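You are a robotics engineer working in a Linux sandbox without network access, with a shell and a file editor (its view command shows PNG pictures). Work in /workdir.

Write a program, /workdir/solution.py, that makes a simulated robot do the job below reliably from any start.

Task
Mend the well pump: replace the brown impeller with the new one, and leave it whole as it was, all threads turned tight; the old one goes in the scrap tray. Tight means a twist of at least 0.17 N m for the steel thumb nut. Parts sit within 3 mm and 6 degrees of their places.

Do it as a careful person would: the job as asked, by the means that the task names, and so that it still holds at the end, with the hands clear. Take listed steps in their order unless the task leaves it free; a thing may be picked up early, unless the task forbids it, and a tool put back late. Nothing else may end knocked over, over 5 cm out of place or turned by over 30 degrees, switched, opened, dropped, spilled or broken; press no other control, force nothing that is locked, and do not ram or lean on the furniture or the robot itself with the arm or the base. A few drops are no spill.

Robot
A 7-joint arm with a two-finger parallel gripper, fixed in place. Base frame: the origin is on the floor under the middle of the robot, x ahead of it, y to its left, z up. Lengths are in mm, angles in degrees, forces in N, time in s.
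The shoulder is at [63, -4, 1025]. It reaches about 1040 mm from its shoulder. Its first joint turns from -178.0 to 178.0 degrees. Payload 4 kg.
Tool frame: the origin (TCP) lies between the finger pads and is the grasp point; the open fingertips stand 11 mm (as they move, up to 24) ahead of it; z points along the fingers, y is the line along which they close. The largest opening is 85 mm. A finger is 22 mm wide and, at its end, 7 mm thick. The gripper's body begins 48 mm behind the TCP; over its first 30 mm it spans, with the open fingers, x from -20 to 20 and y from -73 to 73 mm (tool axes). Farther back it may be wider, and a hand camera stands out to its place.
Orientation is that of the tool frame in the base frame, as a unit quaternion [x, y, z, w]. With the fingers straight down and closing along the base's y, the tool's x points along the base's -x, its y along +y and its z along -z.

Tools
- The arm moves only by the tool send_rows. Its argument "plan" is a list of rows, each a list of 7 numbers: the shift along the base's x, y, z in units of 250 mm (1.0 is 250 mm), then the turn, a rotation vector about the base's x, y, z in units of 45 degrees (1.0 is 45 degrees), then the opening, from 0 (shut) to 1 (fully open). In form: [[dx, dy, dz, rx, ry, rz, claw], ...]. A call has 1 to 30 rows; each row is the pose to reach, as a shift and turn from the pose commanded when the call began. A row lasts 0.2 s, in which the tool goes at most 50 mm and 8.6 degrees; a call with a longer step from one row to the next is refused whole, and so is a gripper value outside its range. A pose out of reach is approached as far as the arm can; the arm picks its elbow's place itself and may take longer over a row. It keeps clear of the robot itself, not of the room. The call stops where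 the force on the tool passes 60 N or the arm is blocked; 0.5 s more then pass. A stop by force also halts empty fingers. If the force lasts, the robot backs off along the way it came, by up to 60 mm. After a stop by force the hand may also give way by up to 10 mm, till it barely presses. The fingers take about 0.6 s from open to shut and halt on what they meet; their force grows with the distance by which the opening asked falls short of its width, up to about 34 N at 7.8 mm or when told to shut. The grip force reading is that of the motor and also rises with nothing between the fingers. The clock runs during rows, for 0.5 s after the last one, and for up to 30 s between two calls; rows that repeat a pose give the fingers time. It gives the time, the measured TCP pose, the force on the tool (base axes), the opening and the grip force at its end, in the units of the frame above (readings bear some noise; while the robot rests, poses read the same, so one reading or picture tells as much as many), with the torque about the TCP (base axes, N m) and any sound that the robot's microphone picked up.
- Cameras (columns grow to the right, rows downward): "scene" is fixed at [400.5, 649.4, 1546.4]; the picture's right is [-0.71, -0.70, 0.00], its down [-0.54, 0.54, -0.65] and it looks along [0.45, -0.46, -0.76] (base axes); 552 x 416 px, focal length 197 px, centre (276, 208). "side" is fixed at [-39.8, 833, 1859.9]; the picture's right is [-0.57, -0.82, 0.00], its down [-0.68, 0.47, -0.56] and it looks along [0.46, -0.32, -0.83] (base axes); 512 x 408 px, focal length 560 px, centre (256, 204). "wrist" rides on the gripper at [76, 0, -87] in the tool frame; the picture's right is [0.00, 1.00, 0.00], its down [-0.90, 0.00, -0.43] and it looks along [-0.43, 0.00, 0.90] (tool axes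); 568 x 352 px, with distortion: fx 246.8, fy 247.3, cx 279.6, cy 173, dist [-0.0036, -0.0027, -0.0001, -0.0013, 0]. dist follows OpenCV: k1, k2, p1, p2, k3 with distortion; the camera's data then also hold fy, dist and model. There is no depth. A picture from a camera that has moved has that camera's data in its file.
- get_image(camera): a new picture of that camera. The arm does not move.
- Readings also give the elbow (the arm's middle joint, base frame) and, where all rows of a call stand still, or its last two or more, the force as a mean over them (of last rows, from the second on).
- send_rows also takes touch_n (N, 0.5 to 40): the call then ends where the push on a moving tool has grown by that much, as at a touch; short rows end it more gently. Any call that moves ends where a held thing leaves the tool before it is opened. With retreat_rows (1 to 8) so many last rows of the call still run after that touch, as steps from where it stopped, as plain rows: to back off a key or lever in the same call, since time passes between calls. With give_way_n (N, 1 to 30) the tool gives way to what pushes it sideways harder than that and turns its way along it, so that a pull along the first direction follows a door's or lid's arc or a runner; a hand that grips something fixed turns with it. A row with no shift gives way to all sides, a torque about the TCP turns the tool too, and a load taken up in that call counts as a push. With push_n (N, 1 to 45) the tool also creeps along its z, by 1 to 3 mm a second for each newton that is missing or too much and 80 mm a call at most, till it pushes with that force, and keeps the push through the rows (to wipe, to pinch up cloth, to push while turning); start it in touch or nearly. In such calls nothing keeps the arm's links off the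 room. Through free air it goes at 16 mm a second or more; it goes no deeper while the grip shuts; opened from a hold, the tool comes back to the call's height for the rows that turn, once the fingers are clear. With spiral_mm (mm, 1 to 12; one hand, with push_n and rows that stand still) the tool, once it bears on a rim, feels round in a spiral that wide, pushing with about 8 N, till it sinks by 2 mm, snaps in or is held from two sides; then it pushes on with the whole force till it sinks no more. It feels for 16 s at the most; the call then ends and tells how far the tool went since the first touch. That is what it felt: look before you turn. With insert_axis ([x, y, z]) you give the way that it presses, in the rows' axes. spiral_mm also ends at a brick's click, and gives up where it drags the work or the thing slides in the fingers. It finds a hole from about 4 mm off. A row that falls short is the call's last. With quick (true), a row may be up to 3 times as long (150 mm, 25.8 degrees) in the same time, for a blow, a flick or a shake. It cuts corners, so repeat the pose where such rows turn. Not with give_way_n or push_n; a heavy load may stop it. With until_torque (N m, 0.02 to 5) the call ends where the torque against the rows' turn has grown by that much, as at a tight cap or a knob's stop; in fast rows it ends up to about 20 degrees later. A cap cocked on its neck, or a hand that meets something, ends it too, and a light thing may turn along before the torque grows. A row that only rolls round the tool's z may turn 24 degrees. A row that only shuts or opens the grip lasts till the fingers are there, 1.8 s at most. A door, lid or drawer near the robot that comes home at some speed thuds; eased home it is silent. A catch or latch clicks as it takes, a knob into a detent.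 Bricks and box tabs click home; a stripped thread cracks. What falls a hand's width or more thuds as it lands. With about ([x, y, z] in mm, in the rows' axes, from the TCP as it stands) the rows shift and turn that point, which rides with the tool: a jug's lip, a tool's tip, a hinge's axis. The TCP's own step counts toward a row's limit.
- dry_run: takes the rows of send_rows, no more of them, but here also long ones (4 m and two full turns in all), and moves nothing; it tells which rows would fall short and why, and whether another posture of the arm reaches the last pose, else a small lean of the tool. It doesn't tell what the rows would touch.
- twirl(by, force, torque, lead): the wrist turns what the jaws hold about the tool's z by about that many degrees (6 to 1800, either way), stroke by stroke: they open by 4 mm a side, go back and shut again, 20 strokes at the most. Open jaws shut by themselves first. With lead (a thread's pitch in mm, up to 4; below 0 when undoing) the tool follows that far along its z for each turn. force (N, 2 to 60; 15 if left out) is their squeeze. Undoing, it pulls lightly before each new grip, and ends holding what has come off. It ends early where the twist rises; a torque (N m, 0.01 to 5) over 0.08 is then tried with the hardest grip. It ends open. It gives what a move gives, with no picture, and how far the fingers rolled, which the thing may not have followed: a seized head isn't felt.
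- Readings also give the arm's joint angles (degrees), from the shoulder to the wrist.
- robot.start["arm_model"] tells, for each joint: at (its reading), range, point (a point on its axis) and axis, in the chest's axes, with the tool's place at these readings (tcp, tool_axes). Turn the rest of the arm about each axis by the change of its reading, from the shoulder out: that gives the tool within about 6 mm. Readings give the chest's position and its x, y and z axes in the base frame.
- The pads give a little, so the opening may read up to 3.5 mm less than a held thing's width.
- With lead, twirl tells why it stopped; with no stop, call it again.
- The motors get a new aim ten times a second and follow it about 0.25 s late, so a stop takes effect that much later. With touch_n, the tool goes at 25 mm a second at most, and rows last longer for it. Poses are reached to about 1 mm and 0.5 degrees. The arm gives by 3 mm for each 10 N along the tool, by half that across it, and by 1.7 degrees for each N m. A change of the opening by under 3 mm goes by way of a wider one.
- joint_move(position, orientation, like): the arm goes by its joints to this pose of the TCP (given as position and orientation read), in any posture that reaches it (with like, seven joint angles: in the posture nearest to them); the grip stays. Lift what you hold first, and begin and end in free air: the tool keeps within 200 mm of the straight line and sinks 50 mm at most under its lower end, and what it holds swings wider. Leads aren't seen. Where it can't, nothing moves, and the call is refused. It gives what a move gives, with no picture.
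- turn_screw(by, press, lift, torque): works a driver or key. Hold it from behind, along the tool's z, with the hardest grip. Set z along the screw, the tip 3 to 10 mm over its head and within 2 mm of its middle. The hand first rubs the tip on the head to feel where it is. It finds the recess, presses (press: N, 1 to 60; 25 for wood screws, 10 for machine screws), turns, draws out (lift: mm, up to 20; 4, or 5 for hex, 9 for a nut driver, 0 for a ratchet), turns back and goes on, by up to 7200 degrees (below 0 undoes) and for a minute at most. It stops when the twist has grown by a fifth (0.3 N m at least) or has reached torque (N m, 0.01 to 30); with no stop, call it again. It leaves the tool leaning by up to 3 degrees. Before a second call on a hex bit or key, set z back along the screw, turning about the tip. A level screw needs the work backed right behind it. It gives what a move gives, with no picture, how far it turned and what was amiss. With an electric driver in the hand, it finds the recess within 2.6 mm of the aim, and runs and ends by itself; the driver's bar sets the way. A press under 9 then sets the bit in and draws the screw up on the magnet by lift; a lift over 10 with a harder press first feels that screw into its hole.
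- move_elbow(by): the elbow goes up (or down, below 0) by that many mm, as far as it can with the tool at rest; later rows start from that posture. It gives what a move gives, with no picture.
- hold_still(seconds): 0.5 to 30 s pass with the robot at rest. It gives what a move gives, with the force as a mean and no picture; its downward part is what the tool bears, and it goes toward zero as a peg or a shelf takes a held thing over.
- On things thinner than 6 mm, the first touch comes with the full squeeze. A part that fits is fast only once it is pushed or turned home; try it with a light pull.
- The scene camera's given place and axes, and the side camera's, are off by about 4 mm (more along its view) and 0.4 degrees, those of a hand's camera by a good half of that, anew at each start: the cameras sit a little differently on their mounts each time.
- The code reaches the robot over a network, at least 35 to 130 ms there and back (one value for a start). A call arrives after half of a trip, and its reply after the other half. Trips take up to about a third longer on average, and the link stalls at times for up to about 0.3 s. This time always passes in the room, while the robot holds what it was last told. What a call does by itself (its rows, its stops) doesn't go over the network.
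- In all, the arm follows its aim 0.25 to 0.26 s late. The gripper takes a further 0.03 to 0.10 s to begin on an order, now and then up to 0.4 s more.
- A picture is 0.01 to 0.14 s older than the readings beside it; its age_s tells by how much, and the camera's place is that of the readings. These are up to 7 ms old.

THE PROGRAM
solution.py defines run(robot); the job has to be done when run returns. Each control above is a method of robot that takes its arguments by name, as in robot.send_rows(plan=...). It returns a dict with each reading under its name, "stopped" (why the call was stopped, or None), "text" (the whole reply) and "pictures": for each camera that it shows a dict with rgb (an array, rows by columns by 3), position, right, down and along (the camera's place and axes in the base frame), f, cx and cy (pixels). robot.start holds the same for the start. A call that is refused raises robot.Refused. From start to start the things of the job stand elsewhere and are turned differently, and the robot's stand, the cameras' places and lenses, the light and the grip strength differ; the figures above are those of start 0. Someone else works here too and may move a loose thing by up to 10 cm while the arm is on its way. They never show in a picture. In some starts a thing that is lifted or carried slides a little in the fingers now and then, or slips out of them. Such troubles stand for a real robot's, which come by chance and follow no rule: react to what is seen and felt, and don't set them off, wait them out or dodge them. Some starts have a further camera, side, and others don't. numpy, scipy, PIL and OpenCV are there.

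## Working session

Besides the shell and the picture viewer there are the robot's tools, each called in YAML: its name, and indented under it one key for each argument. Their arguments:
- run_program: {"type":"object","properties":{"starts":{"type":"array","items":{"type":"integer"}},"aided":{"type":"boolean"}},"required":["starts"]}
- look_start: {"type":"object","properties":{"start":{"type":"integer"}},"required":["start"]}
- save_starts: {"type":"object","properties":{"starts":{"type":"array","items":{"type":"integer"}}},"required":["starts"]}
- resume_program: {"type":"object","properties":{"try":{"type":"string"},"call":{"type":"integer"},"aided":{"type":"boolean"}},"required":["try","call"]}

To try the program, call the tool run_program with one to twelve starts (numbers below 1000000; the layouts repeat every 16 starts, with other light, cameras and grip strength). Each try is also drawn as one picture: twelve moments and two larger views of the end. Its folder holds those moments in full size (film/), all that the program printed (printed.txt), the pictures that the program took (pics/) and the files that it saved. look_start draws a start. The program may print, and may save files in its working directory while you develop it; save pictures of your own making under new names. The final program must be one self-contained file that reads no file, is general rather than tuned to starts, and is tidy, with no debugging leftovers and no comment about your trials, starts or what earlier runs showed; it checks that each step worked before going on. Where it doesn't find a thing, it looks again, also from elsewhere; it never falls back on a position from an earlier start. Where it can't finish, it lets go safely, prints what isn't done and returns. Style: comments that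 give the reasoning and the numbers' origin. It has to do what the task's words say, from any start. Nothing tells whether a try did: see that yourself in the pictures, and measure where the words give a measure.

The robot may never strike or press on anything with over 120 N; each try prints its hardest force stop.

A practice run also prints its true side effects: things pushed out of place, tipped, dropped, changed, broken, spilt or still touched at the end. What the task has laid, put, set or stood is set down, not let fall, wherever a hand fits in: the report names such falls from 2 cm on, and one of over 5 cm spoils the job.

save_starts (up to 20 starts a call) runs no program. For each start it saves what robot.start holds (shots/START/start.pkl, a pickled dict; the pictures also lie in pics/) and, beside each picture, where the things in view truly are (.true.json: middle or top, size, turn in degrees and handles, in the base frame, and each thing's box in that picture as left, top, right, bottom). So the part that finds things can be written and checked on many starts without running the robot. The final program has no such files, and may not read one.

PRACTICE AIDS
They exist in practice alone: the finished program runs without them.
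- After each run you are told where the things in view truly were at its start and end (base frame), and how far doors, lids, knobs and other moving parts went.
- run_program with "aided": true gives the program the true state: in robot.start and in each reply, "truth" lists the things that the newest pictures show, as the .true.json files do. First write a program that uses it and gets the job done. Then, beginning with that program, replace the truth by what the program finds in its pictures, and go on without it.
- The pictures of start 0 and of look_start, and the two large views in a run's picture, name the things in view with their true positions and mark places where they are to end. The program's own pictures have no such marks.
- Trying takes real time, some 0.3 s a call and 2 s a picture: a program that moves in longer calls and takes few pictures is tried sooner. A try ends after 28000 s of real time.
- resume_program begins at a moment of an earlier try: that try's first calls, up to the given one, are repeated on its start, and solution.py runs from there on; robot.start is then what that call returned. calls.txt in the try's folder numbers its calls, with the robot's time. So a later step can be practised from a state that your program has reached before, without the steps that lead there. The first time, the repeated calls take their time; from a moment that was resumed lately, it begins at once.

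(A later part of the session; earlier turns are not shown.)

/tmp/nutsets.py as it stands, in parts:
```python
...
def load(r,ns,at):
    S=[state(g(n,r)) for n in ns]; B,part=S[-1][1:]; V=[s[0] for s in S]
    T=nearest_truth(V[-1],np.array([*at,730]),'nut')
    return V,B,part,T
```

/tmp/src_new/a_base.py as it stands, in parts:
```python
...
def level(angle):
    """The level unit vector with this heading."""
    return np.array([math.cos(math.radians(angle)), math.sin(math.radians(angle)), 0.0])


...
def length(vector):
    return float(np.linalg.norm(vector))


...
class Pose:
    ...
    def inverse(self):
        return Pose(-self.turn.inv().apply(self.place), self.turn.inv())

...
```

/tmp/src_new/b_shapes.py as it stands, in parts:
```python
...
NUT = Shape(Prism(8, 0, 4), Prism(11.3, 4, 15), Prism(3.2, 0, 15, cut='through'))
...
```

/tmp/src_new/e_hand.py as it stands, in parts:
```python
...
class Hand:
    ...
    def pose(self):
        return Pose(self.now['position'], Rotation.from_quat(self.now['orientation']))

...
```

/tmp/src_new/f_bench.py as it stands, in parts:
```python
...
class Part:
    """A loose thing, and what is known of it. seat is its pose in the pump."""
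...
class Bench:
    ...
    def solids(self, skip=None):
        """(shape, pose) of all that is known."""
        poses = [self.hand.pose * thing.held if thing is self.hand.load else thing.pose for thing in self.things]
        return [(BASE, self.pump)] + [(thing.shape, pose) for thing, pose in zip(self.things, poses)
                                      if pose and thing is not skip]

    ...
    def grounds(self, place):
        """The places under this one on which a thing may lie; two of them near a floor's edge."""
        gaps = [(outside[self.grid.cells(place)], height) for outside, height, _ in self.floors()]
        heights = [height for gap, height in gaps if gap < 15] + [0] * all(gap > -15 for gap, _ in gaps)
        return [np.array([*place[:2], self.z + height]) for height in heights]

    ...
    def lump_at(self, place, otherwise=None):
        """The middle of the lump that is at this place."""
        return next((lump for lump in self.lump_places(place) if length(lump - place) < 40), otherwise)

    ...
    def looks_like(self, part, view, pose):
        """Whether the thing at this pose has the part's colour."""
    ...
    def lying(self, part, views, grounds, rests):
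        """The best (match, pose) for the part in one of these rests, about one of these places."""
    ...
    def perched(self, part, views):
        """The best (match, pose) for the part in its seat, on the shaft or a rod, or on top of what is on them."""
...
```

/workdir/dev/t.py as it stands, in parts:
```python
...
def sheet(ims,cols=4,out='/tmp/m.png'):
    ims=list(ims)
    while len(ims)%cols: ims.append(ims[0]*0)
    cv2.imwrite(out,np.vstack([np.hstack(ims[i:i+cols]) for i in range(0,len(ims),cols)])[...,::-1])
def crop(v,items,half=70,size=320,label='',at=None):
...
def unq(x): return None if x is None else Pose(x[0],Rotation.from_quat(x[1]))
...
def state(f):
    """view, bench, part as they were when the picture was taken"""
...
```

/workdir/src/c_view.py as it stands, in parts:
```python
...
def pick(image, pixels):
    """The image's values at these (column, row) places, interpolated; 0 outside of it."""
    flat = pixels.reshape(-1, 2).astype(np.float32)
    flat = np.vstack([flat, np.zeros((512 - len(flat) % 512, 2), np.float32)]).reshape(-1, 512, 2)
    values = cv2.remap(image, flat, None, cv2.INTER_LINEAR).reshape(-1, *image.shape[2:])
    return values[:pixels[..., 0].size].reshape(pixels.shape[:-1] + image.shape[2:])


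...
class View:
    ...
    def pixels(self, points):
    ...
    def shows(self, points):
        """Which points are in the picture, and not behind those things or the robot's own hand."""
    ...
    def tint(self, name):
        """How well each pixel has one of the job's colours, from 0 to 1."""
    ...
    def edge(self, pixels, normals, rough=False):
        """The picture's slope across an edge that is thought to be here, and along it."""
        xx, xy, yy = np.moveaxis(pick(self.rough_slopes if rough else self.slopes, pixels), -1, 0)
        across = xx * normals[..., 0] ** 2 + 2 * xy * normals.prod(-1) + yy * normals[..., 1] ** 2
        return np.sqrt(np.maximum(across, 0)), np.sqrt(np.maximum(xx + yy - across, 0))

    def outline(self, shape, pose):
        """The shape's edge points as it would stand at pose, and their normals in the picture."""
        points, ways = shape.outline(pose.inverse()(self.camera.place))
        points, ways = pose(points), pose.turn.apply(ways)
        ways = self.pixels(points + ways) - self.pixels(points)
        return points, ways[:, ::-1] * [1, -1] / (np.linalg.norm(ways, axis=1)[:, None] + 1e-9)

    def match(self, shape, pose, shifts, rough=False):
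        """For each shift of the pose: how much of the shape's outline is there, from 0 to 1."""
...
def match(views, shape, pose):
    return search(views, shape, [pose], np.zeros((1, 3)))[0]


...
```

```bash
cd /workdir && sed -n 100,190p runs/047_start11005/log.txt | cut -c1-210; ls runs/047_start11006/*.pkl | tail -12
```

```text
#82 fetch>take>grip>creep>move t194 [562.0, 464.6, 880.0] y73.0 l0.1 F [0.5, -0.3, -0.3] Tz -0.02 op 37.2 {'touch_n': 8} 
#83 fetch>take>grip>fingers t196 [561.9, 464.4, 880.1] y72.9 l0.2 F [-1.9, -0.5, -0.1] Tz 0.0 op 23.2  
  == grip (nut) -> True  
#84 fetch>take>unscrew>regrip>fingers t196 [562.0, 464.4, 880.1] y72.9 l0.2 F [-0.2, -0.1, 0.4] Tz 0.0 op 31.1  
#85 fetch>take>unscrew>regrip t197 [562.2, 465.3, 879.9] y72.5 l0.1 F [-0.3, -0.9, -0.2] Tz 0.0 op 31.1  
#86 fetch>take>unscrew>regrip>fingers t198 [561.8, 464.7, 880.2] y72.4 l0.1 F [-0.1, -1.5, 0.4] Tz -0.01 op 23.4  
#87 fetch>take>unscrew>roll t204 [561.5, 465.0, 880.9] y12.9 l0.2 F [-1.0, 0.0, 0.2] Tz -0.01 op 23.4  
#88 fetch>take>unscrew>regrip>fingers t205 [561.6, 464.7, 880.8] y12.6 l0.1 F [-0.2, -0.1, -0.4] Tz -0.01 op 31.1  
#89 fetch>take>unscrew>regrip t211 [561.5, 465.3, 880.1] y72.4 l0.1 F [-0.6, -0.8, -0.4] Tz 0.02 op 31.1  
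#90 fetch>take>unscrew>regrip>fingers t212 [561.9, 465.0, 880.9] y72.6 l0.2 F [1.0, 0.3, 0.5] Tz -0.02 op 23.2  
#91 fetch>take>unscrew>roll t217 [562.1, 465.1, 881.8] y12.7 l0.2 F [-0.5, 0.5, 0.3] Tz 0.02 op 23.2  
#92 fetch>take>unscrew>regrip>fingers t218 [562.1, 465.1, 881.8] y12.6 l0.2 F [0.0, 0.1, 1.3] Tz -0.07 op 31.1  
#93 fetch>take>unscrew>regrip t224 [560.3, 465.1, 882.3] y72.8 l0.2 F [-0.5, -0.1, -0.1] Tz -0.03 op 31.1  
#94 fetch>take>unscrew>regrip>fingers t225 [561.8, 464.1, 881.6] y72.8 l0.2 F [2.8, 0.9, 0.6] Tz -0.02 op 23.1  
#95 fetch>take>unscrew>roll t231 [561.1, 464.7, 882.2] y13.1 l0.1 F [-2.5, -2.1, -0.6] Tz -0.02 op 23.1  
#96 fetch>take>unscrew>regrip>fingers t232 [562.0, 465.1, 883.7] y13.1 l0.1 F [0.8, -0.4, -0.6] Tz 0.02 op 31.3  
#97 fetch>take>unscrew>regrip t237 [561.7, 464.8, 883.9] y72.6 l0.3 F [0.7, 0.0, -0.3] Tz 0.03 op 31.3  
#98 fetch>take>unscrew>regrip>fingers t238 [561.9, 464.7, 883.2] y72.6 l0.3 F [1.1, 0.6, 0.3] Tz -0.03 op 23.3  
#99 fetch>take>unscrew>roll t244 [561.8, 465.1, 884.1] y13.0 l0.2 F [-0.2, -1.2, 2.5] Tz -0.02 op 23.3  
#100 fetch>take>unscrew>regrip>fingers t245 [561.8, 465.1, 882.8] y12.9 l0.2 F [0.3, -0.2, -0.1] Tz -0.01 op 31.2  
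#101 fetch>take>unscrew>regrip t251 [560.6, 464.8, 883.6] y72.5 l0.1 F [-0.9, -0.4, 0.6] Tz -0.01 op 31.2  
#102 fetch>take>unscrew>regrip>fingers t252 [561.7, 464.3, 883.8] y72.5 l0.4 F [3.0, 0.1, 0.0] Tz -0.06 op 23.4  
#103 fetch>take>unscrew>roll t258 [561.5, 464.8, 884.8] y13.1 l0.2 F [2.7, 0.4, -0.5] Tz 0.01 op 23.4  
#104 fetch>take>unscrew>regrip>fingers t259 [560.5, 464.6, 884.7] y12.7 l0.1 F [0.0, 0.4, 0.6] Tz -0.01 op 31.1  
#105 fetch>take>unscrew>regrip t264 [561.5, 465.6, 884.6] y72.6 l0.2 F [-0.7, 0.4, 0.3] Tz -0.05 op 31.1  
#106 fetch>take>unscrew>regrip>fingers t265 [562.0, 465.5, 884.8] y72.6 l0.2 F [1.6, -0.5, 0.5] Tz 0.03 op 23.3  
#107 fetch>take>unscrew>roll t271 [562.4, 465.1, 885.8] y13.2 l0.5 F [2.9, 0.5, 1.0] Tz -0.02 op 23.3  
#108 fetch>take>unscrew>regrip>fingers t272 [561.2, 464.7, 884.8] y12.7 l0.3 F [0.3, 0.0, -0.2] Tz 0.0 op 31.2  
#109 fetch>take>unscrew>regrip t278 [561.7, 465.7, 885.7] y72.8 l0.2 F [0.2, -0.2, 0.1] Tz -0.01 op 31.2  
#110 fetch>take>unscrew>regrip>fingers t279 [562.2, 465.5, 885.9] y72.8 l0.2 F [1.5, 0.3, -0.3] Tz -0.01 op 23.3  
#111 fetch>take>unscrew>roll t285 [562.4, 465.2, 886.9] y12.9 l0.4 F [-0.6, -2.2, 0.1] Tz 0.02 op 23.3  
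#112 fetch>take>unscrew>pulls_free>rise>move t286 [562.4, 465.2, 886.9] y12.7 l0.3 F [0.2, -0.1, -12.9] Tz -0.02 op 23.3  
#113 fetch>take>unscrew>pulls_free>rise>move t287 [562.4, 465.2, 886.9] y12.7 l0.4 F [-1.2, -1.9, 0.2] Tz 0.0 op 23.3  
  == pulls_free () -> False  
#114 fetch>take>unscrew>regrip>fingers t288 [562.7, 465.5, 887.0] y12.7 l0.4 F [-0.1, 0.6, 0.8] Tz 0.0 op 31.3  
#115 fetch>take>unscrew>regrip t293 [560.7, 465.7, 885.5] y72.9 l0.3 F [-0.2, 0.3, 0.1] Tz 0.03 op 31.3  
#116 fetch>take>unscrew>regrip>fingers t294 [562.1, 465.6, 886.3] y72.9 l0.2 F [1.6, 1.3, -0.5] Tz -0.02 op 23.1  
#117 fetch>take>unscrew>roll t300 [562.1, 465.2, 886.7] y12.9 l0.3 F [1.2, -0.1, 0.0] Tz 0.03 op 23.1  
#118 fetch>take>unscrew>pulls_free>rise>move t301 [561.4, 465.9, 893.3] y12.7 l0.3 F [-0.6, 0.6, -0.5] Tz -0.02 op 23.1  
  == pulls_free () -> True  
  == parking (nut) -> P([546.27 357.26 748.48] yaw 171.3 tilt 179.9)  
#119 park>travel>rise>move t304 [561.5, 464.3, 933.5] y12.7 l0.3 F [0.5, 0.7, -1.3] Tz 0.01 op 23.1  
#120 park>travel>fly>move t306 [545.7, 357.0, 934.6] y-8.7 l0.3 F [0.9, -0.1, 0.3] Tz 0.01 op 0.1  
    | heard: thud
#121 park>travel>fly>move>send t307 [545.6, 357.2, 934.8] y-8.6 l0.3 F [0.4, 0.8, 0.7] Tz 0.0 op 0.1 {'seconds': 1} 
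    | heard: thud, thud, thud, thud
#122 seek>sightings>vantages>travel>fly>move t309 [509.6, 373.1, 1042.1] y-20.3 l0.2 F [0.1, -0.1, 1.4] Tz 0.01 op 85.4  
#123 PIC 010_vantages_nut.pkl
#124 seek>sightings>vantages>travel>fly>move t313 [576.5, 380.7, 1040.3] y-143.6 l0.3 F [-0.5, -0.5, 0.1] Tz 0.02 op 85.4  
#125 PIC 011_vantages_nut.pkl
#126 seek>sightings>vantages>travel>fly>move t316 [357.8, 567.8, 1041.3] y-207.7 l0.3 F [0.1, -0.7, -0.1] Tz 0.0 op 85.4  
#127 PIC 012_vantages_nut.pkl
#128 seek>sightings>vantages>travel>fly>move t321 [618.6, 318.3, 1040.2] y-59.8 l0.3 F [0.2, 0.6, -0.9] Tz -0.01 op 85.4  
#129 PIC 013_vantages_nut.pkl
#130 seek>sightings>vantages>travel>fly>move t324 [506.7, 462.1, 1040.8] y-133.8 l0.1 F [0.0, 0.5, 0.3] Tz -0.01 op 85.4  
#131 PIC 014_vantages_nut.pkl
#132 seek>sightings>close_views>travel>fly>move t328 [320.4, 253.3, 923.3] y-251.4 l0.2 F [0.3, 0.1, 0.4] Tz 0.01 op 85.4  
#133 seek>sightings>close_views>move t333 [318.6, 253.9, 825.7] y-251.4 l0.1 F [-0.1, 0.2, -0.3] Tz -0.01 op 85.4 {'touch_n': 6} 
#134 seek>sightings>close_views>move t335 [318.3, 253.6, 791.2] y-251.4 l0.1 F [0.8, -0.7, 0.2] Tz -0.03 op 85.4 {'touch_n': 6} 
#135 PIC 015_close_views_nut.pkl
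#136 seek>sightings>close_views>travel>rise>move t338 [319.7, 254.6, 924.0] y-251.4 l0.1 F [0.1, 0.0, -0.1] Tz 0.01 op 85.4  
#137 seek>sightings>close_views>travel>fly>move t342 [317.5, 292.0, 923.0] y-131.6 l0.2 F [0.0, -0.2, -0.1] Tz -0.01 op 85.4  
#138 seek>sightings>close_views>move t346 [317.5, 291.8, 825.4] y-131.6 l0.2 F [-0.6, 0.2, 0.1] Tz -0.01 op 85.4 {'touch_n': 6} 
#139 seek>sightings>close_views>move t348 [318.0, 292.0, 792.3] y-131.6 l0.2 F [-1.2, 1.3, -0.6] Tz 0.01 op 85.4 {'touch_n': 6} 
#140 PIC 016_close_views_nut.pkl
#141 seek>sightings>close_views>travel>rise>move t351 [318.0, 291.5, 924.6] y-131.6 l0.2 F [0.3, 0.6, -1.0] Tz 0.01 op 85.4  
#142 seek>sightings>close_views>travel>fly>move t355 [285.6, 288.9, 923.6] y-11.3 l0.1 F [0.7, 0.0, -0.3] Tz 0.0 op 85.4  
#143 seek>sightings>close_views>move t360 [285.0, 289.0, 826.0] y-11.4 l0.2 F [0.6, 0.2, 0.2] Tz 0.04 op 85.4 {'touch_n': 6} 
#144 seek>sightings>close_views>move t362 [284.9, 288.6, 791.6] y-11.4 l0.2 F [-0.8, 0.6, -0.1] Tz 0.01 op 85.4 {'touch_n': 6} 
#145 PIC 017_close_views_nut.pkl
  == lying (nut) -> (0.00, None)  
#146 seek>sightings>vantages>travel>rise>move t366 [285.1, 290.1, 924.2] y-11.4 l0.2 F [0.2, 0.1, -0.3] Tz 0.03 op 85.4  
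#147 seek>sightings>vantages>travel>fly>move t368 [397.1, 537.4, 1041.8] y-2.1 l0.0 F [-0.5, 0.3, -0.4] Tz 0.01 op 85.4  
#148 PIC 018_vantages_nut.pkl
#149 seek>sightings>vantages>travel>fly>move t373 [516.1, 425.3, 1040.0] y-167.0 l0.2 F [0.6, -0.3, -0.4] Tz -0.06 op 85.4  
#150 seek>sightings>vantages>travel>fly>move t377 [585.4, 356.6, 1040.0] y-266.2 l0.2 F [-0.7, 0.2, -0.6] Tz 0.02 op 85.4  
#151 PIC 019_vantages_nut.pkl
#152 seek>sightings>pump_views>travel>fly>move t379 [509.2, 464.4, 931.4] y-253.8 l0.2 F [0.3, 0.0, -0.8] Tz -0.03 op 85.4  
#153 PIC 020_pump_views_nut.pkl
#154 seek>sightings>pump_views>travel>fly>move t383 [509.5, 464.9, 930.4] y-133.8 l0.3 F [-0.3, 0.3, -0.5] Tz 0.01 op 85.4  
#155 PIC 021_pump_views_nut.pkl
#156 seek>sightings>pump_views>travel>fly>move t388 [509.3, 465.3, 930.9] y-13.9 l0.2 F [-0.1, -0.5, 0.0] Tz -0.01 op 85.4  
#157 PIC 022_pump_views_nut.pkl
  == perched (nut) -> (0.39, P([549.65 463.11 863.6 ] yaw 90.0 tilt 90.0)) [6s] 
  == SEEK nut pump-rel [ 40.04   5.24 143.3 ] tilt 90 ('err', array([-195.72,   54.39, -136.6 ]), 'true tilt', 0)
#158 fetch>travel>fly>move t395 [548.4, 469.5, 922.8] y-16.2 l0.3 F [0.0, -0.6, 0.3] Tz 0.0 op 85.4  
#159 PIC 023_confirm_nut.pkl
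  == check (nut) -> (0.00, P([552.46 463.83 863.6 ] yaw 90.0 tilt 90.0))  confirm
#160 fetch>confirm>seek>sightings>pump_views>travel>fly>move t397 [506.9, 463.9, 931.6] y-14.0 l0.2 F [-0.2, -0.2, -0.2] Tz 0.03 op 85.4  
#161 PIC 024_pump_views_nut.pkl
#162 fetch>confirm>seek>sightings>pump_views>travel>fly>move t401 [508.9, 465.7, 931.5] y-133.9 l0.3 F [-0.5, 0.4, 0.3] Tz 0.0 op 85.4  
runs/047_start11006/189_close_views_impeller.pkl
runs/047_start11006/190_close_views_impeller.pkl
runs/047_start11006/191_confirm_impeller.pkl
runs/047_start11006/192_confirm_impeller.pkl
runs/047_start11006/193_pump_views_impeller.pkl
runs/047_start11006/194_pump_views_impeller.pkl
runs/047_start11006/195_pump_views_impeller.pkl
runs/047_start11006/196_vantages_impeller.pkl
runs/047_start11006/197_close_views_impeller.pkl
runs/047_start11006/198_close_views_impeller.pkl
runs/047_start11006/199_close_views_impeller.pkl
runs/047_start11006/200_confirm_impeller.pkl
```

```bash
cd /workdir && cat > /tmp/a.py <<'E'
exec(open('/workdir/dev/t.py').read())
ims=[]
for f in ['191_confirm_impeller','192_confirm_impeller']:
    v,B,part=state(f'runs/047_start11006/{f}.pkl')
    pts,_=v.outline(part.shape,part.pose); print(f,len(pts),v.shows(pts).mean(),match([v],part.shape,part.pose),B.looks_like(part,v,part.pose), v.shows(part.pose(part.shape.cloud)).sum())
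    ims.append(cv2.resize(v.raw,(568,352))); ims.append(cv2.resize(crop(v,[(part.shape,part.pose)],half=70,size=352),(568,352)))
sheet(ims,2)
E
python /tmp/a.py
```

```text
191_confirm_impeller 171 1.0 0.5428834628474136 True 380
192_confirm_impeller 152 1.0 0.5607071838985997 False 380
```

View /tmp/m.png

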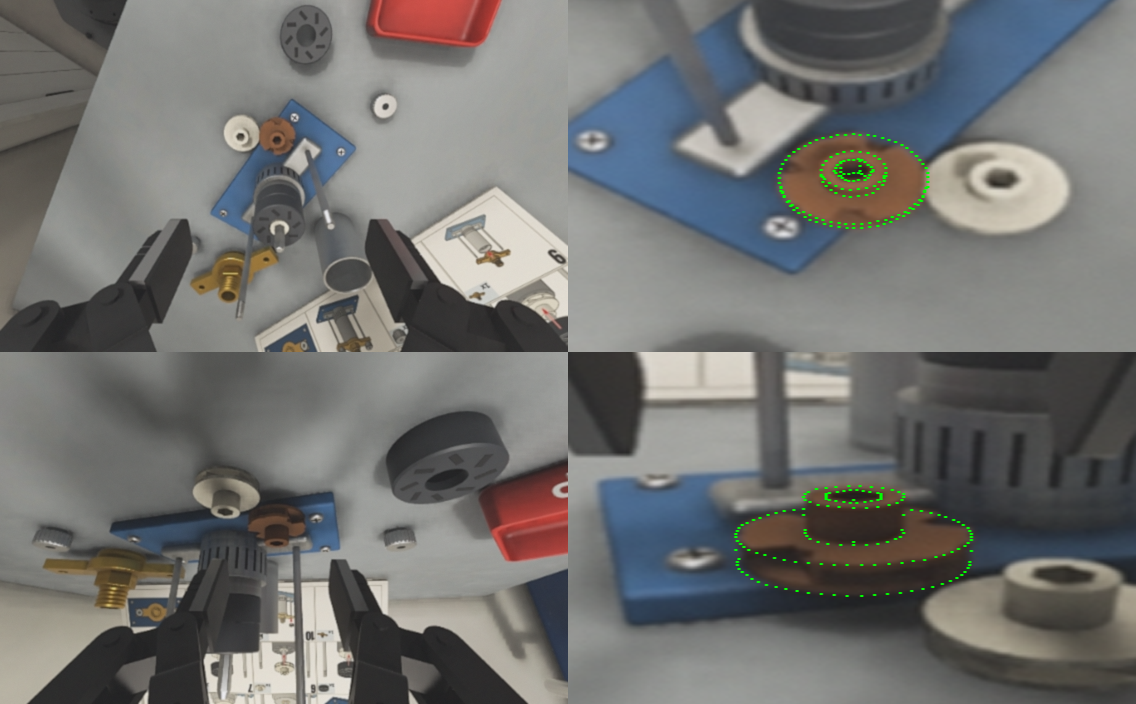

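```bash
cd /workdir && cat /tmp/s2.py; nproc; free -g | head -2; python - <<'E'
import pickle
for f in ('/tmp/side.pkl','/tmp/nuts.pkl'):
    d=pickle.load(open(f,'rb')); print(f,type(d),len(d)); print(str(d[0] if isinstance(d,list) else list(d.items())[0])[:400])
E
ls runs/*/*close_views_nut.pkl | wc -l; ls runs/*/*pump_views_nut.pkl | wc -l; cat src/e_hand.py | sed -n 1,140p
```

```text
exec(open('/workdir/dev/t.py').read())
out=[o for o in pickle.load(open('/tmp/nuts.pkl','rb')) if o[1]['tilt']==90]
seen=set(); ims=[]; keep=[]
for tri,t,spot in out:
    key=(tri[0].split('/')[1],tuple(np.round(np.array(t['centre'])/20)))
    if key in seen: continue
    seen.add(key)
    S=[state(f) for f in tri]; views=[s[0] for s in S]; _,B,part=S[2]
    c=np.array(t['centre']); g=np.array([*c[:2],c[2]-12])
    poses=[NUT.resting(spin(y*UP)*spin(0,90,0),g+0.7*UP) for y in range(0,360,6)]
    _,p=search(views,NUT,poses,lattice(.7,2,2,0)); p=fit(views,NUT,p,[2,2,1,0,0,5])
    keep.append((tri,p.place,p.turn.as_quat(),t))
    m=[match([v],NUT,p) for v in views]; print(tri[0][5:23],np.round(m,2),round(np.mean(m)/.75,2),t['size'],round(views[0].tool.place[2]-B.z),end=' |\n')
    if np.mean(m)/.75<0.42 or '11004' in tri[0]: ims+=[crop(v,[],30,160,tri[0][5:20],at=c) for v in views]
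pickle.dump(keep,open('/tmp/side.pkl','wb'))
sheet(ims,9)
2
               total        used        free      shared  buff/cache   available
Mem:               3           0           2           0           0           3
/tmp/side.pkl <class 'list'> 32
(['runs/018_start0/012_close_views_nut.pkl', 'runs/018_start0/013_close_views_nut.pkl', 'runs/018_start0/014_close_views_nut.pkl'], array([612.13692382, 323.62406862, 732.21444322]), array([-0.58286057, -0.4003418 ,  0.58286057, -0.4003418 ]), {'name': 'steel thumb nut', 'centre': [610.0, 317.0, 732.0], 'size': [24.0, 24.0, 15.0], 'yaw': 160.0, 'tilt': 90, 'foot_top_z': [715.0, 749.0]})
/tmp/nuts.pkl <class 'list'> 141
(['runs/018_start0/012_close_views_nut.pkl', 'runs/018_start0/013_close_views_nut.pkl', 'runs/018_start0/014_close_views_nut.pkl'], {'name': 'steel thumb nut', 'centre': [610.0, 317.0, 732.0], 'size': [24.0, 24.0, 15.0], 'yaw': 160.0, 'tilt': 90, 'foot_top_z': [715.0, 749.0]}, array([610.93333333, 316.96666667, 923.46666667]))
1028
177
# ---------------------------------------------------------------- the arm

def hand_down(place, yaw):
    """The tool with its fingers straight down; yaw is the way that its camera looks."""
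    return Pose(place, spin(yaw * UP) * Rotation.from_quat([0, 1, 0, 0]))


def facing(tool):
    """The yaw of a tool, also of one that leans."""
    return heading(tool.turn.apply([0, 1, 0])) - 90


def lean(tool):
    return 180 - tool.tilt


def hand_balls(opening):
    """The hand and the wrist as balls (x, y, z, radius) in the tool's axes."""
    half, tip = opening / 2, fingertip(opening)
    balls = [(0, y, -67, 22) for y in (-53, -27, 0, 27, 53)]                      # the palm
    balls += [(x, y, -98, 24) for x, y in ((0, -48), (0, 48), (-22, -20), (-22, 20), (22, -20), (22, 20))]
    balls += [(58, 0, -96, 26), (82, 0, -96, 26), (30, 0, -147, 32), (62, -22, -147, 28), (62, 22, -147, 28)]  # cameras
    balls += [(0, 0, z, 50) for z in range(-150, -351, -50)]                      # the wrist
    for side in (-1, 1):                                                          # pads, then links
        balls += [(x, side * (half + 3.5), tip - back, 3.7) for x in (-7.5, 0, 7.5) for back in (3.7, 11, 18)]
        balls += [(x, side * (half + 8), tip - back, 6) for x in (-5, 5) for back in (12, 21)]
        balls += [(x, side * (half + 11), tip - back, 10) for x in (-6, 6) for back in (30, 42)]
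        balls += [(0, side * (half + 18), -40, 20)]
    return np.array(balls, float)


def lowest(tool, opening):
    """The height of the hand's lowest point, less a margin for what its balls leave out."""
    balls = hand_balls(opening)
    return (tool(balls[:, :3])[:, 2] - 1.35 * balls[:, 3]).min()


class Arm:
    """The arm's model, which tells beforehand what its joints will do."""

    def __init__(self, start):
        model = start['arm_model']
        self.at, self.axes, self.limits = (np.array(model[key], float) for key in ('at', 'axis', 'range'))
        self.points = np.array(model['point']) + start['chest position']
        self.tcp, self.tool_axes = np.array(model['tcp']) + start['chest position'], np.transpose(model['tool_axes'])
        self.shoulder = np.array([*self.points[0, :2], self.points[1, 2]])

    def links(self, joints):
        """The tool's place and axes at these joint angles, and each joint's place and axis."""
        turn, shift, points, axes = np.eye(3), np.zeros(3), [], []
        for point, axis, angle in zip(self.points, self.axes, np.radians(joints - self.at)):
            points.append(turn @ point + shift)
            axes.append(turn @ axis)
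            turn = turn @ cv2.Rodrigues(axis * angle)[0]
            shift = points[-1] - turn @ point
        return turn @ self.tcp + shift, turn @ self.tool_axes, np.array(points), np.array(axes)

    def follow(self, joints, path):
        """The joint angles and the elbow's place along a path. The joints move no more than they must."""
        for goal in path:
            place, turn, points, axes = self.links(joints)
            effect = np.r_[np.cross(axes, place - points).T / 1000, axes.T]
            miss = np.r_[(goal.place - place) / 1000, cv2.Rodrigues(goal.turn.as_matrix() @ turn.T)[0].ravel()]
            joints = joints + np.degrees(effect.T @ np.linalg.solve(effect @ effect.T + 1e-4 * np.eye(6), miss))
            yield joints, points[3]


class Hand:
    """Moves the tool. Rows count from the pose last commanded, so that one is kept in aim."""

    TWIST = 150  # the last joint ends at 175 degrees
    UPPER_ARM, FOREARM, WRIST = 421, 315, 310  # from the shoulder to the TCP, by the arm's model
    REACH = 725  # from the shoulder to the wrist, with the elbow still a little bent

    def __init__(self, robot):
        self.robot, self.now = robot, robot.start
        self.arm = Arm(robot.start)
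        self.shoulder = self.arm.shoulder
        self.aim, self.asked = self.pose, 85.0
        self.mount = np.zeros(6)
        self.load = None  # the part that is in the fingers

    @property
    def pose(self):
        return Pose(self.now['position'], Rotation.from_quat(self.now['orientation']))

    @property
    def opening(self):
        return self.now['opening']

    def bearing(self, place):
        return heading(place - self.shoulder)

    def twist(self, tool):
        """About where the last joint stands for this pose; 0 with the camera on the far side."""
        return wrap(facing(tool) - self.bearing(tool.place) + 180)

    def twisted(self, place, twist):
        return hand_down(place, self.bearing(place) + 180 + twist)

    def reaches(self, tool):
        """Whether the arm gets there with its elbow up, and its wrist neither straight nor at an end."""
        out = tool([0, 0, -self.WRIST]) - self.shoulder
        span = length(out)
        if not 320 < span <= self.REACH:
            return False
        dip = math.acos((span ** 2 + self.FOREARM ** 2 - self.UPPER_ARM ** 2) / (2 * span * self.FOREARM))
        forearm = spin(math.degrees(dip) * level(heading(out) + 90)).apply(out / span)
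        return (25 < between(forearm, tool.axis) < 112
                and between(np.cross(tool.axis, forearm), tool.turn.apply([0, 1, 0])) <= self.TWIST + 1)

    def within_reach(self, tool):
        """The pose, drawn in toward the robot as far as the arm's length needs."""
        out = tool([0, 0, -self.WRIST]) - self.shoulder
        most = math.sqrt(max((self.REACH - 5) ** 2 - out[2] ** 2, 1))
        return tool.shifted(-out * [1, 1, 0] * max(0, 1 - most / length(out[:2])))

    def send(self, steps, opening=None, **options):
        """Run rows of (shift, rotation vector). Tells whether they ran to their end."""
        self.asked = self.asked if opening is None else min(opening, 85)
        self.now = self.robot.send_rows(
            plan=[[*map(float, np.r_[shift / 250, turn / 45, self.asked / 85])] for shift, turn in steps],
            **options)
        shift, turn = steps[-1]
        self.aim = Pose(self.aim.place + shift, spin(turn) * self.aim.turn)
        short = self.now['stopped'] or 'out of reach' in self.now['text']
        if short or 'push_n' in options:
            self.aim = self.pose
        if self.load and self.opening < self.load.gripped - 3:
            # The part has gone, or it has slid to where it is thinner. Let the fingers come to rest.
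            self.now = self.robot.hold_still(seconds=1)
            if self.opening < 6:
                raise Lost
            self.load.gripped = self.opening
        return not short

    def path(self, start, goal, joint, step=45):
        """The rows' poses on a straight line, turning the way round that spares the last joint, which
        stands at about this angle. Leaning swings the whole arm, so that goes at half speed."""
        turn = (self.twist(goal) - joint - wrap(self.twist(start) - joint)
```

```bash
cd /workdir && cat > dev/nutset.py <<'E'
import os; os.environ['OMP_NUM_THREADS']=os.environ['OPENBLAS_NUM_THREADS']='1'
exec(open('/workdir/dev/t.py').read())
out=[];seen={}
def ok(r): return r.get('truth') and 'pump' in r and 'lumps' in r and r.get('part') is not None
for d in sorted(glob.glob('runs/*')):
  for kind in ('close_views','pump_views'):
    fs=sorted(glob.glob(d+f'/*{kind}_nut.pkl'))
    for k in range(0,len(fs)-2,3):
        tri=fs[k:k+3]; ids=[int(x.split('/')[-1][:3]) for x in tri]
        R=[pickle.load(open(f,'rb')) for f in tri]
        if ids[2]-ids[0]!=2 or not all(map(ok,R)): continue
        spot=np.mean([r['arm']['position'] for r in R],0); pump=R[2]['pump'][0]
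        how='perched' if length((spot-pump)[:2])<8 else 'lying'
        if how=='perched' and spot[2]-pump[2]<200: how='perchedlow'
        known=[t[2][0] for i,t in enumerate(R[2]['things']) if t[0]=='nut' and i!=R[2]['part'] and t[2]]
        T=[t for r in R for t in r['truth'] if 'centre' in t and 'nut' in t['name'] and all(length(np.array(t['centre'])-k-[0,0,7.5])>8 for k in known)]
        T=[t for t in T if (length((t['centre']-spot)[:2])<35 and t['centre'][2]<pump[2]+60 if how=='lying' else length((t['centre']-pump)[:2])<80 and t['centre'][2]>pump[2]+100)]
        t=T[0] if T else None
        key=(d,how,tuple(np.round(np.array(t['centre'] if t else spot)[:2]/30)),t and t['tilt'])
        seen[key]=seen.get(key,0)+1
        if seen[key]>2: continue
        out.append((tri,how,t,spot))
pickle.dump(out,open('/tmp/nutset.pkl','wb'))
import collections
print(collections.Counter((o[1],o[2] and round(o[2]['tilt']/15)*15) for o in out))
E
python dev/nutset.py
```

```text
Counter({('lying', 0): 68, ('lying', None): 63, ('lying', 90): 36, ('perched', None): 24, ('perchedlow', None): 23, ('lying', 180): 16, ('perched', 0): 3, ('perched', 135): 2, ('perchedlow', 0): 1, ('perched', 45): 1, ('perched', 30): 1})
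```

```bash
cd /workdir && cat > dev/nutfeat.py <<'E'
import os; os.environ['OMP_NUM_THREADS']=os.environ['OPENBLAS_NUM_THREADS']='1'
exec(open('/workdir/dev/t.py').read()); cv2.setNumThreads(1)
half=int(sys.argv[1]); out=[]
for n,(tri,how,t,spot) in enumerate(pickle.load(open('/tmp/nutset.pkl','rb'))):
    if n%2!=half or how=='perchedlow': continue
    S=[state(f) for f in tri]; views=[s[0] for s in S]; _,B,part=S[2]; part.pose=None
    spot=np.array([*spot[:2],B.z]); rec=[]
    lik=B.likeliest
    def likeliest(part,views,found):
        rec.extend(found); return lik(part,views,found)
    B.likeliest=likeliest
    s,p=B.perched(part,views) if how=='perched' else B.lying(part,views,B.grounds(B.lump_at(spot,spot)),Part.RESTS[NUT])
    out.append((tri,how,t,(s,p and (p.place,p.turn.as_quat())),[(s,(p.place,p.turn.as_quat())) for s,p in rec if p]))
pickle.dump(out,open(f'/tmp/nutfeat{half}.pkl','wb'))
E
time (python dev/nutfeat.py 0 & python dev/nutfeat.py 1; wait)
```

```text
real	4m19.274s
user	7m57.991s
sys	0m0.893s
```

```bash
cd /workdir && cat > dev/nutfeat2.py <<'E'
import os; os.environ['OMP_NUM_THREADS']=os.environ['OPENBLAS_NUM_THREADS']='1'
exec(open('/workdir/dev/t.py').read()); cv2.setNumThreads(1)
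D=sum((pickle.load(open(f'/tmp/nutfeat{h}.pkl','rb')) for h in (0,1)),[])
ring=np.array([r*level(a) for r in (5,9) for a in range(0,360,30)])
rows=[]
for tri,how,t,(s,p),rec in D:
    S=[state(f) for f in tri]; views=[s_[0] for s_ in S]; _,B,part=S[2]; part.pose=None
    known=[]
    for v in views:
        pts,ns=zip(*(v.outline(sh,po) for sh,po in B.solids(part))); pts,ns=np.vstack(pts),np.vstack(ns); ok=v.shows(pts)
        known.append((v.pixels(pts[ok]),ns[ok]))
    C=[]
    for sc,q in rec:
        q=unq(q); f=dict(sc=sc,tilt=q.tilt,mid=q(NUT.middle),rel=B.pump.inverse()(q(NUT.middle)))
        f['m']=[match([v],NUT,q) for v in views]
        f['ch']=np.mean([v.match(NUT,q,ring).mean() for v in views])
        f['brass']=[];f['ex']=[];f['fresh']=[]
        for v,(kp,kn) in zip(views,known):
            c=q(NUT.cloud); c=c[v.shows(c)]; f['brass'].append(pick(v.tint('brass'),v.pixels(c)).mean() if len(c) else np.nan)
            pts,ns=v.outline(NUT,q); ok=v.shows(pts); px,ns=v.pixels(pts[ok]),ns[ok]
            if ok.sum()<8: f['ex'].append(0); f['fresh'].append(0); continue
            d=px[:,None]-kp[None]; across=np.abs((d*kn[None]).sum(2)); far=np.linalg.norm(d,axis=2)
            ex=((across<2)&(far<5)&(np.abs(ns@kn.T)>0.85)).any(1)
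            a,b=v.edge(px,ns); sh=np.maximum(a-1.5*b,0); val=sh/(sh+.03)
            f['ex'].append(val[~ex].mean() if (~ex).any() else 0); f['fresh'].append((~ex).mean())
        f['true']=bool(t) and length(f['mid']-t['centre'])<4.5 and abs(q.tilt-t['tilt'])<25
        f['there']=bool(t) and length(f['mid']-t['centre'])<9
        f['chosen']=p is not None and length(q.place-p[0])<1e-6
        C.append(f)
    rows.append((tri,how,t,s,C))
pickle.dump(rows,open('/tmp/nutrows.pkl','wb'))
E
time python dev/nutfeat2.py; cat > /tmp/a.py <<'E'
import pickle,numpy as np
np.set_printoptions(suppress=True,precision=2,linewidth=200)
rows=pickle.load(open('/tmp/nutrows.pkl','rb'))
def show(f): return f"sc {f['sc']:.2f} m {np.mean(f['m']):.2f} ch {f['ch']:.2f} ex {np.mean(f['ex']):.2f} fr {np.mean(f['fresh']):.2f} br {np.array(f['brass'])} t{f['tilt']:.0f}"
print('FALSE')
for tri,how,t,s,C in rows:
    F=[f for f in C if not f['there']]
    if F:
        f=max(F,key=lambda f:f['sc'])
        if f['sc']>.3: print(tri[0][5:24],how[0],show(f),f['rel'].round(),'*'*f['chosen'])
print('TRUE')
for tri,how,t,s,C in rows:
    if not t: continue
    F=[f for f in C if f['true']]; ch=[f for f in C if f['chosen']]
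    if not F: print(tri[0][5:24],how[0],'none',t['tilt'],ch and show(ch[0])); continue
    f=max(F,key=lambda f:f['sc'])
    if f['sc']<.47 or how!='lying' or not (ch and ch[0]['true']): print(tri[0][5:24],how[0],show(f),t['tilt'],'ok' if ch and ch[0]['true'] else 'WRONG '+(show(ch[0]) if ch else ''))
E
python /tmp/a.py
```

```text
FALSE
018_start1/009_clos p sc 0.65 m 0.65 ch 0.14 ex 0.00 fr 0.00 br [0.01 0.   0.01] t0 [ 52.   0. 140.] 
018_start15/042_clo p sc 0.35 m 0.35 ch 0.17 ex 0.06 fr 0.46 br [0.54 0.33 0.48] t41 [ -1.   1. 167.] *
018_start15/054_clo p sc 0.64 m 0.64 ch 0.15 ex 0.12 fr 0.01 br [0.02 0.02 0.  ] t1 [ 52.  -0. 139.] 
019_start3/029_clos l sc 0.47 m 0.39 ch 0.23 ex 0.39 fr 1.00 br [0. 0. 0.] t78 [-147.  214.   12.] *
019_start3/039_clos l sc 0.35 m 0.26 ch 0.12 ex 0.26 fr 1.00 br [0. 0. 0.] t90 [-171.  209.   11.] *
020_start3/031_clos l sc 0.47 m 0.39 ch 0.23 ex 0.39 fr 1.00 br [0. 0. 0.] t80 [-142.  213.    8.] *
026_start3001/066_c p sc 0.31 m 0.31 ch 0.15 ex 0.13 fr 0.62 br [0.35 0.67 0.31] t48 [ -1.  -4. 166.] *
026_start3003/029_c p sc 0.32 m 0.32 ch 0.14 ex 0.15 fr 0.58 br [0.38 0.62 0.31] t38 [  2.  -3. 165.] *
026_start3006/155_c l sc 0.34 m 0.29 ch 0.15 ex 0.29 fr 1.00 br [0. 0. 0.] t99 [-120.  209.   10.] *
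026_start3006/162_c l sc 0.31 m 0.23 ch 0.13 ex 0.23 fr 1.00 br [0. 0. 0.] t90 [-206.  209.   11.] *
029_start4003/028_c l sc 0.47 m 0.39 ch 0.24 ex 0.39 fr 1.00 br [0. 0. 0.] t82 [-133.  215.   11.] *
029_start4003/038_c l sc 0.48 m 0.40 ch 0.23 ex 0.40 fr 1.00 br [0. 0. 0.] t79 [-159.  214.    8.] *
047_start11000/010_ p sc 0.38 m 0.32 ch 0.14 ex 0.08 fr 0.43 br [0.63 0.34 0.01] t98 [-47.   5. 141.] 
047_start11000/034_ p sc 0.36 m 0.31 ch 0.13 ex 0.05 fr 0.50 br [0.8  0.44 0.21] t98 [-40.   6. 140.] *
047_start11000/267_ p sc 0.62 m 0.62 ch 0.11 ex 0.00 fr 0.00 br [0.01 0.   0.01] t0 [ 52.  -0. 140.] 
047_start11001/107_ p sc 0.61 m 0.61 ch 0.12 ex 0.00 fr 0.00 br [0.01 0.   0.01] t0 [ 52.   0. 140.] 
047_start11002/010_ p sc 0.36 m 0.31 ch 0.13 ex 0.08 fr 0.49 br [0.46 0.24 0.02] t92 [-52.   6. 140.] *
047_start11003/015_ p sc 0.36 m 0.30 ch 0.14 ex 0.06 fr 0.46 br [0.61 0.3  0.28] t96 [-47.   6. 141.] *
047_start11004/136_ l sc 0.34 m 0.25 ch 0.20 ex 0.16 fr 0.77 br [0. 0. 0.] t90 [259.  49.  15.] *
047_start11004/170_ l sc 0.33 m 0.24 ch 0.19 ex 0.15 fr 0.77 br [0. 0. 0.] t90 [254.  43.  15.] *
047_start11004/329_ l sc 0.53 m 0.40 ch 0.26 ex 0.40 fr 1.00 br [0. 0. 0.] t90 [ 142. -174.   11.] 
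047_start11004/118_ p sc 0.60 m 0.60 ch 0.12 ex 0.19 fr 0.00 br [0.   0.02 0.01] t4 [ 52.  -0. 139.] 
047_start11004/151_ p sc 0.57 m 0.57 ch 0.11 ex 0.00 fr 0.00 br [0.   0.02 0.01] t0 [ 52.   0. 140.] 
047_start11005/024_ p sc 0.38 m 0.38 ch 0.15 ex 0.12 fr 0.46 br [0.46 0.32 0.59] t157 [  2.  -0. 166.] *
047_start11005/071_ p sc 0.39 m 0.30 ch 0.15 ex 0.13 fr 0.57 br [0.38 0.97 0.6 ] t90 [ 40.   5. 143.] *
047_start11006/038_ l sc 0.36 m 0.31 ch 0.17 ex 0.31 fr 1.00 br [0. 0. 0.] t78 [-147.  215.   12.] *
047_start11006/010_ p sc 0.34 m 0.29 ch 0.12 ex 0.04 fr 0.53 br [0.73 0.24 0.38] t96 [-40.   7. 144.] *
047_start11007/010_ p sc 0.37 m 0.37 ch 0.17 ex 0.14 fr 0.48 br [0.55 0.15 0.45] t36 [  0.  -0. 165.] 
018_start0/021_clos p sc 0.31 m 0.31 ch 0.15 ex 0.07 fr 0.45 br [0.44 0.36 0.53] t40 [  1.   1. 167.] 
019_start3/033_clos l sc 0.39 m 0.29 ch 0.20 ex 0.29 fr 1.00 br [0. 0. 0.] t90 [-157.  219.   11.] *
019_start3/054_clos l sc 0.65 m 0.65 ch 0.17 ex 0.65 fr 1.00 br [0. 0. 0.] t0 [-302.  -69.    8.] *
020_start0/033_clos l sc 0.33 m 0.29 ch 0.17 ex 0.29 fr 1.00 br [0. 0. 0.] t85 [-129.  214.   10.] *
025_start2005/084_c l sc 0.85 m 0.67 ch 0.43 ex 0.67 fr 0.71 br [0. 0. 0.] t102 [150. -17.  17.] *
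025_start2013/051_c l sc 0.46 m 0.34 ch 0.22 ex 0.34 fr 1.00 br [0. 0. 0.] t90 [-139.  199.   11.] 
026_start3006/159_c l sc 0.31 m 0.27 ch 0.15 ex 0.27 fr 1.00 br [0. 0. 0.] t71 [-245. -140.   11.] *
029_start4003/022_c l sc 0.49 m 0.41 ch 0.22 ex 0.41 fr 1.00 br [0. 0. 0.] t80 [-162.  214.    9.] *
029_start4003/041_c l sc 0.41 m 0.31 ch 0.21 ex 0.31 fr 1.00 br [0. 0. 0.] t90 [-155.  219.   11.] *
029_start4011/009_c p sc 0.59 m 0.59 ch 0.14 ex 0.00 fr 0.00 br [0.01 0.   0.  ] t3 [ 52.  -0. 139.] 
047_start11000/030_ p sc 0.37 m 0.28 ch 0.13 ex 0.11 fr 0.55 br [0.13 0.28 0.7 ] t90 [-41.   7. 143.] *
047_start11000/197_ p sc 0.35 m 0.30 ch 0.13 ex 0.04 fr 0.48 br [0.68 0.36 0.07] t96 [-43.   5. 140.] 
047_start11000/277_ p sc 0.63 m 0.63 ch 0.11 ex 0.00 fr 0.00 br [0.01 0.   0.01] t0 [ 52.  -0. 140.] 
047_start11001/010_ p sc 0.32 m 0.24 ch 0.14 ex 0.10 fr 0.57 br [0.59 0.24 0.  ] t90 [-46.   6. 143.] *
047_start11003/008_ p sc 0.65 m 0.65 ch 0.12 ex 0.00 fr 0.00 br [0.   0.01 0.01] t5 [ 53.  -0. 139.] 
047_start11004/158_ l sc 0.34 m 0.29 ch 0.20 ex 0.29 fr 1.00 br [0. 0. 0.] t74 [ 147. -174.    7.] 
047_start11004/355_ l sc 0.47 m 0.36 ch 0.22 ex 0.36 fr 1.00 br [0. 0. 0.] t90 [ 149. -174.   11.] 
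047_start11004/433_ l sc 0.42 m 0.35 ch 0.24 ex 0.35 fr 1.00 br [0. 0. 0.] t80 [ 133. -172.    9.] 
047_start11004/010_ p sc 0.39 m 0.29 ch 0.13 ex 0.10 fr 0.56 br [0.66 0.32 0.12] t90 [-40.   6. 143.] 
047_start11004/147_ p sc 0.58 m 0.58 ch 0.11 ex 0.00 fr 0.00 br [0.01 0.02 0.  ] t3 [ 52.  -0. 139.] 
047_start11004/200_ p sc 0.60 m 0.60 ch 0.11 ex 0.00 fr 0.00 br [0.   0.02 0.01] t0 [ 52.   0. 140.] 
047_start11005/020_ p sc 0.39 m 0.29 ch 0.15 ex 0.12 fr 0.58 br [0.38 0.97 0.6 ] t90 [ 40.   5. 143.] *
047_start11005/051_ p sc 0.40 m 0.30 ch 0.15 ex 0.14 fr 0.58 br [0.39 0.98 0.59] t90 [ 40.   5. 143.] *
047_start11006/024_ l sc 0.39 m 0.33 ch 0.17 ex 0.33 fr 1.00 br [0. 0. 0.] t79 [-155.  214.   13.] *
047_start11007/016_ p sc 0.38 m 0.38 ch 0.17 ex 0.14 fr 0.44 br [0.56 0.13 0.45] t35 [  1.   0. 165.] *
TRUE
018_start0/012_clos l sc 0.39 m 0.29 ch 0.16 ex 0.29 fr 1.00 br [0. 0. 0.] t90 90 ok
019_start13/038_clo l sc 0.46 m 0.34 ch 0.16 ex 0.34 fr 1.00 br [0. 0. 0.] t90 90 ok
020_start0/018_clos l none 180 []
020_start4/013_clos l sc 0.45 m 0.37 ch 0.12 ex 0.37 fr 1.00 br [0. 0. 0.] t89 90 ok
025_start2005/081_c l sc 0.39 m 0.30 ch 0.14 ex 0.30 fr 1.00 br [0. 0. 0.] t90 90 ok
025_start2013/048_c l sc 0.41 m 0.31 ch 0.14 ex 0.31 fr 1.00 br [0. 0. 0.] t90 90 ok
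026_start3006/010_c l sc 0.42 m 0.42 ch 0.11 ex 0.42 fr 1.00 br [0. 0. 0.] t0 0 ok
029_start4001/020_c l sc 0.44 m 0.37 ch 0.13 ex 0.37 fr 1.00 br [0. 0. 0.] t88 90 ok
029_start4003/019_c l sc 0.46 m 0.35 ch 0.12 ex 0.35 fr 1.00 br [0. 0. 0.] t90 90 ok
030_start4004/051_c l sc 0.44 m 0.33 ch 0.14 ex 0.33 fr 1.00 br [0. 0. 0.] t90 90 ok
044_start8008/022_c l sc 0.45 m 0.34 ch 0.14 ex 0.34 fr 1.00 br [0. 0. 0.] t90 90 ok
047_start11000/021_ l sc 0.43 m 0.33 ch 0.12 ex 0.33 fr 1.00 br [0. 0. 0.] t90 90 ok
047_start11000/010_ p sc 0.60 m 0.60 ch 0.14 ex 0.63 fr 0.79 br [0.01 0.   0.  ] t47 44 ok
047_start11000/267_ p none 133 sc 0.41 m 0.34 ch 0.15 ex 0.13 fr 0.48 br [0.49 0.25 0.09] t98
047_start11001/014_ l sc 0.44 m 0.33 ch 0.15 ex 0.34 fr 0.95 br [0. 0. 0.] t90 90 ok
047_start11004/129_ l sc 0.30 m 0.23 ch 0.13 ex 0.23 fr 1.00 br [0. 0. 0.] t90 90 ok
047_start11004/155_ l sc 0.30 m 0.22 ch 0.12 ex 0.22 fr 1.00 br [0. 0. 0.] t90 90 WRONG 
047_start11007/010_ p sc 0.60 m 0.60 ch 0.14 ex 0.60 fr 0.89 br [0.   0.01 0.01] t0 0 ok
026_start3001/057_c l sc 0.44 m 0.33 ch 0.14 ex 0.33 fr 1.00 br [0. 0. 0.] t90 90 ok
026_start3006/152_c l sc 0.41 m 0.30 ch 0.15 ex 0.30 fr 1.00 br [0. 0. 0.] t90 90 ok
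029_start4003/031_c l sc 0.46 m 0.35 ch 0.13 ex 0.35 fr 1.00 br [0. 0. 0.] t90 90 ok
029_start4014/051_c l sc 0.41 m 0.35 ch 0.13 ex 0.35 fr 1.00 br [0. 0. 0.] t88 90 ok
047_start11000/038_ l sc 0.44 m 0.36 ch 0.12 ex 0.36 fr 1.00 br [0. 0. 0.] t90 90 ok
047_start11000/053_ l sc 0.45 m 0.45 ch 0.12 ex 0.45 fr 0.67 br [0.   0.05 0.  ] t0 0 ok
047_start11000/213_ l sc 0.38 m 0.28 ch 0.14 ex 0.28 fr 1.00 br [0. 0. 0.] t90 90 ok
047_start11000/233_ l sc 0.40 m 0.30 ch 0.14 ex 0.30 fr 1.00 br [0. 0. 0.] t90 90 ok
047_start11000/197_ p sc 0.63 m 0.63 ch 0.12 ex 0.65 fr 0.79 br [0.   0.   0.01] t2 0 ok
047_start11000/277_ p none 133 sc 0.42 m 0.35 ch 0.14 ex 0.12 fr 0.49 br [0.47 0.25 0.1 ] t98
047_start11003/021_ l sc 0.40 m 0.30 ch 0.13 ex 0.28 fr 0.92 br [0. 0. 0.] t90 90 ok
047_start11003/008_ p sc 0.59 m 0.59 ch 0.14 ex 0.59 fr 0.94 br [0. 0. 0.] t0 0 ok
047_start11004/010_ p sc 0.58 m 0.58 ch 0.13 ex 0.61 fr 0.72 br [0. 0. 0.] t39 33 ok
real	2m14.600s
user	2m13.601s
sys	0m0.608s
```

```bash
cd /workdir && cat > /tmp/a.py <<'E'
exec(open('/workdir/dev/t.py').read())
rows=pickle.load(open('/tmp/side.pkl','rb')); ims=[]
for tri,p,q,t in rows:
    if not any(k in tri[0] for k in ('11004/129','018_start0/012','11000/213')): continue
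    views=[state(f)[0] for f in tri]; P=unq((p,q))
    ims+=[crop(v,[],30,200,tri[0][5:24],at=P(NUT.middle)) for v in views]+[crop(v,[(NUT,P)],30,200) for v in views]
sheet(ims,6)
E
python /tmp/a.py; grep -n "SEEK\|lying\|perched\|confirm$" runs/047_start11004/log.txt | sed -n 20,50p | cut -c1-150
```

```text
385:  == check (sleeve) -> (0.46, P([ 732.44 -114.35  745.13] yaw 176.9 tilt 81.7))  confirm
390:  == check (sleeve) -> (0.56, P([ 656.11 -108.2   756.33] yaw 176.4 tilt 98.3))  confirm
426:  == lying (sleeve) -> (0.48, P([685.96 103.8  746.7 ] yaw 90.0 tilt 90.0))  
441:  == lying (sleeve) -> (0.00, None)  
442:  == SEEK sleeve pump-rel [203.25 -72.07  26.6 ] tilt 90 ('err', array([-0.17,  0.32, -0.7 ]), 'true tilt', 90)
447:  == check (sleeve) -> (0.46, P([685.69 103.43 746.7 ] yaw 90.0 tilt 90.0))  confirm
455:  == check (sleeve) -> (0.51, P([687.98 180.99 746.7 ] yaw 90.0 tilt 90.0))  confirm
483:  == check (sleeve) -> (0.55, P([676.02 190.62 720.11] yaw 92.3 tilt 0.0))  confirm
487:  == check (sleeve) -> (0.51, P([675.72 190.76 720.11] yaw 92.3 tilt 0.0))  confirm
529:  == perched (diffuser) -> (0.53, P([609.21 -62.52 817.49] yaw 96.7 tilt 41.9)) [15s] 
530:  == SEEK diffuser pump-rel [ -3.62  11.43 104.02] tilt 42 ('err', array([-0.49,  0.11,  0.88]), 'true tilt', 42)
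533:  == check (diffuser) -> (0.51, P([609.09 -63.01 817.49] yaw 94.4 tilt 41.9))  confirm
540:  == check (diffuser) -> (0.54, P([609.04 -62.19 817.49] yaw 93.5 tilt 41.9))  confirm
569:  == check (diffuser) -> (0.57, P([505.67 -73.93 720.11] yaw -6.1 tilt 0.0))  confirm
573:  == check (diffuser) -> (0.60, P([505.43 -73.86 720.11] yaw -6.1 tilt 0.0))  confirm
613:  == check (impeller) -> (0.52, P([529.32 158.35 724.11] yaw -168.3 tilt 0.0))  confirm
618:  == check (new impeller) -> (0.66, P([688.92  -8.67 720.1 ] yaw 0.0 tilt 0.0))  confirm
622:  == check (new impeller) -> (0.63, P([689.22  -9.48 720.1 ] yaw 0.0 tilt 0.0))  confirm
636:  == check (new impeller) -> (0.64, P([689.24  -9.61 720.1 ] yaw -18.0 tilt 0.1))  confirm
640:  == check (new impeller) -> (0.64, P([690.41  -9.45 720.1 ] yaw -18.0 tilt 0.1))  confirm
666:  == check (diffuser) -> (0.62, P([521.13 -85.01 720.11] yaw -26.9 tilt 0.0))  confirm
670:  == check (diffuser) -> (0.62, P([520.55 -85.06 720.11] yaw -26.9 tilt 0.0))  confirm
696:  == check (sleeve) -> (0.56, P([674.34 142.89 720.11] yaw 87.9 tilt 0.0))  confirm
700:  == check (sleeve) -> (0.51, P([674.28 142.81 720.11] yaw 87.9 tilt 0.0))  confirm
719:  == perched (sleeve) -> (0.69, P([614.92 -60.5  764.1 ] yaw 89.9 tilt 0.0))  
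720:  == SEEK sleeve pump-rel [ 0.   0.  82.9] tilt 0 ('err', array([0.08, 0.5 , 0.  ]), 'true tilt', 0)
751:  == check (head) -> (0.60, P([ 590.57 -265.52  720.11] yaw 108.3 tilt 0.0))  confirm
755:  == check (head) -> (0.57, P([ 590.54 -265.35  720.11] yaw 108.4 tilt 0.0))  confirm
782:  == check (nut) -> (0.73, P([ 615.73 -202.03  720.11] yaw -122.8 tilt 0.0))  confirm
787:  == check (nut) -> (0.57, P([ 616.05 -201.97  720.11] yaw -122.8 tilt 0.0))  confirm
861:  == check (nut) -> (0.72, P([638.56  81.83 720.11] yaw 4.6 tilt 0.0))  confirm
```

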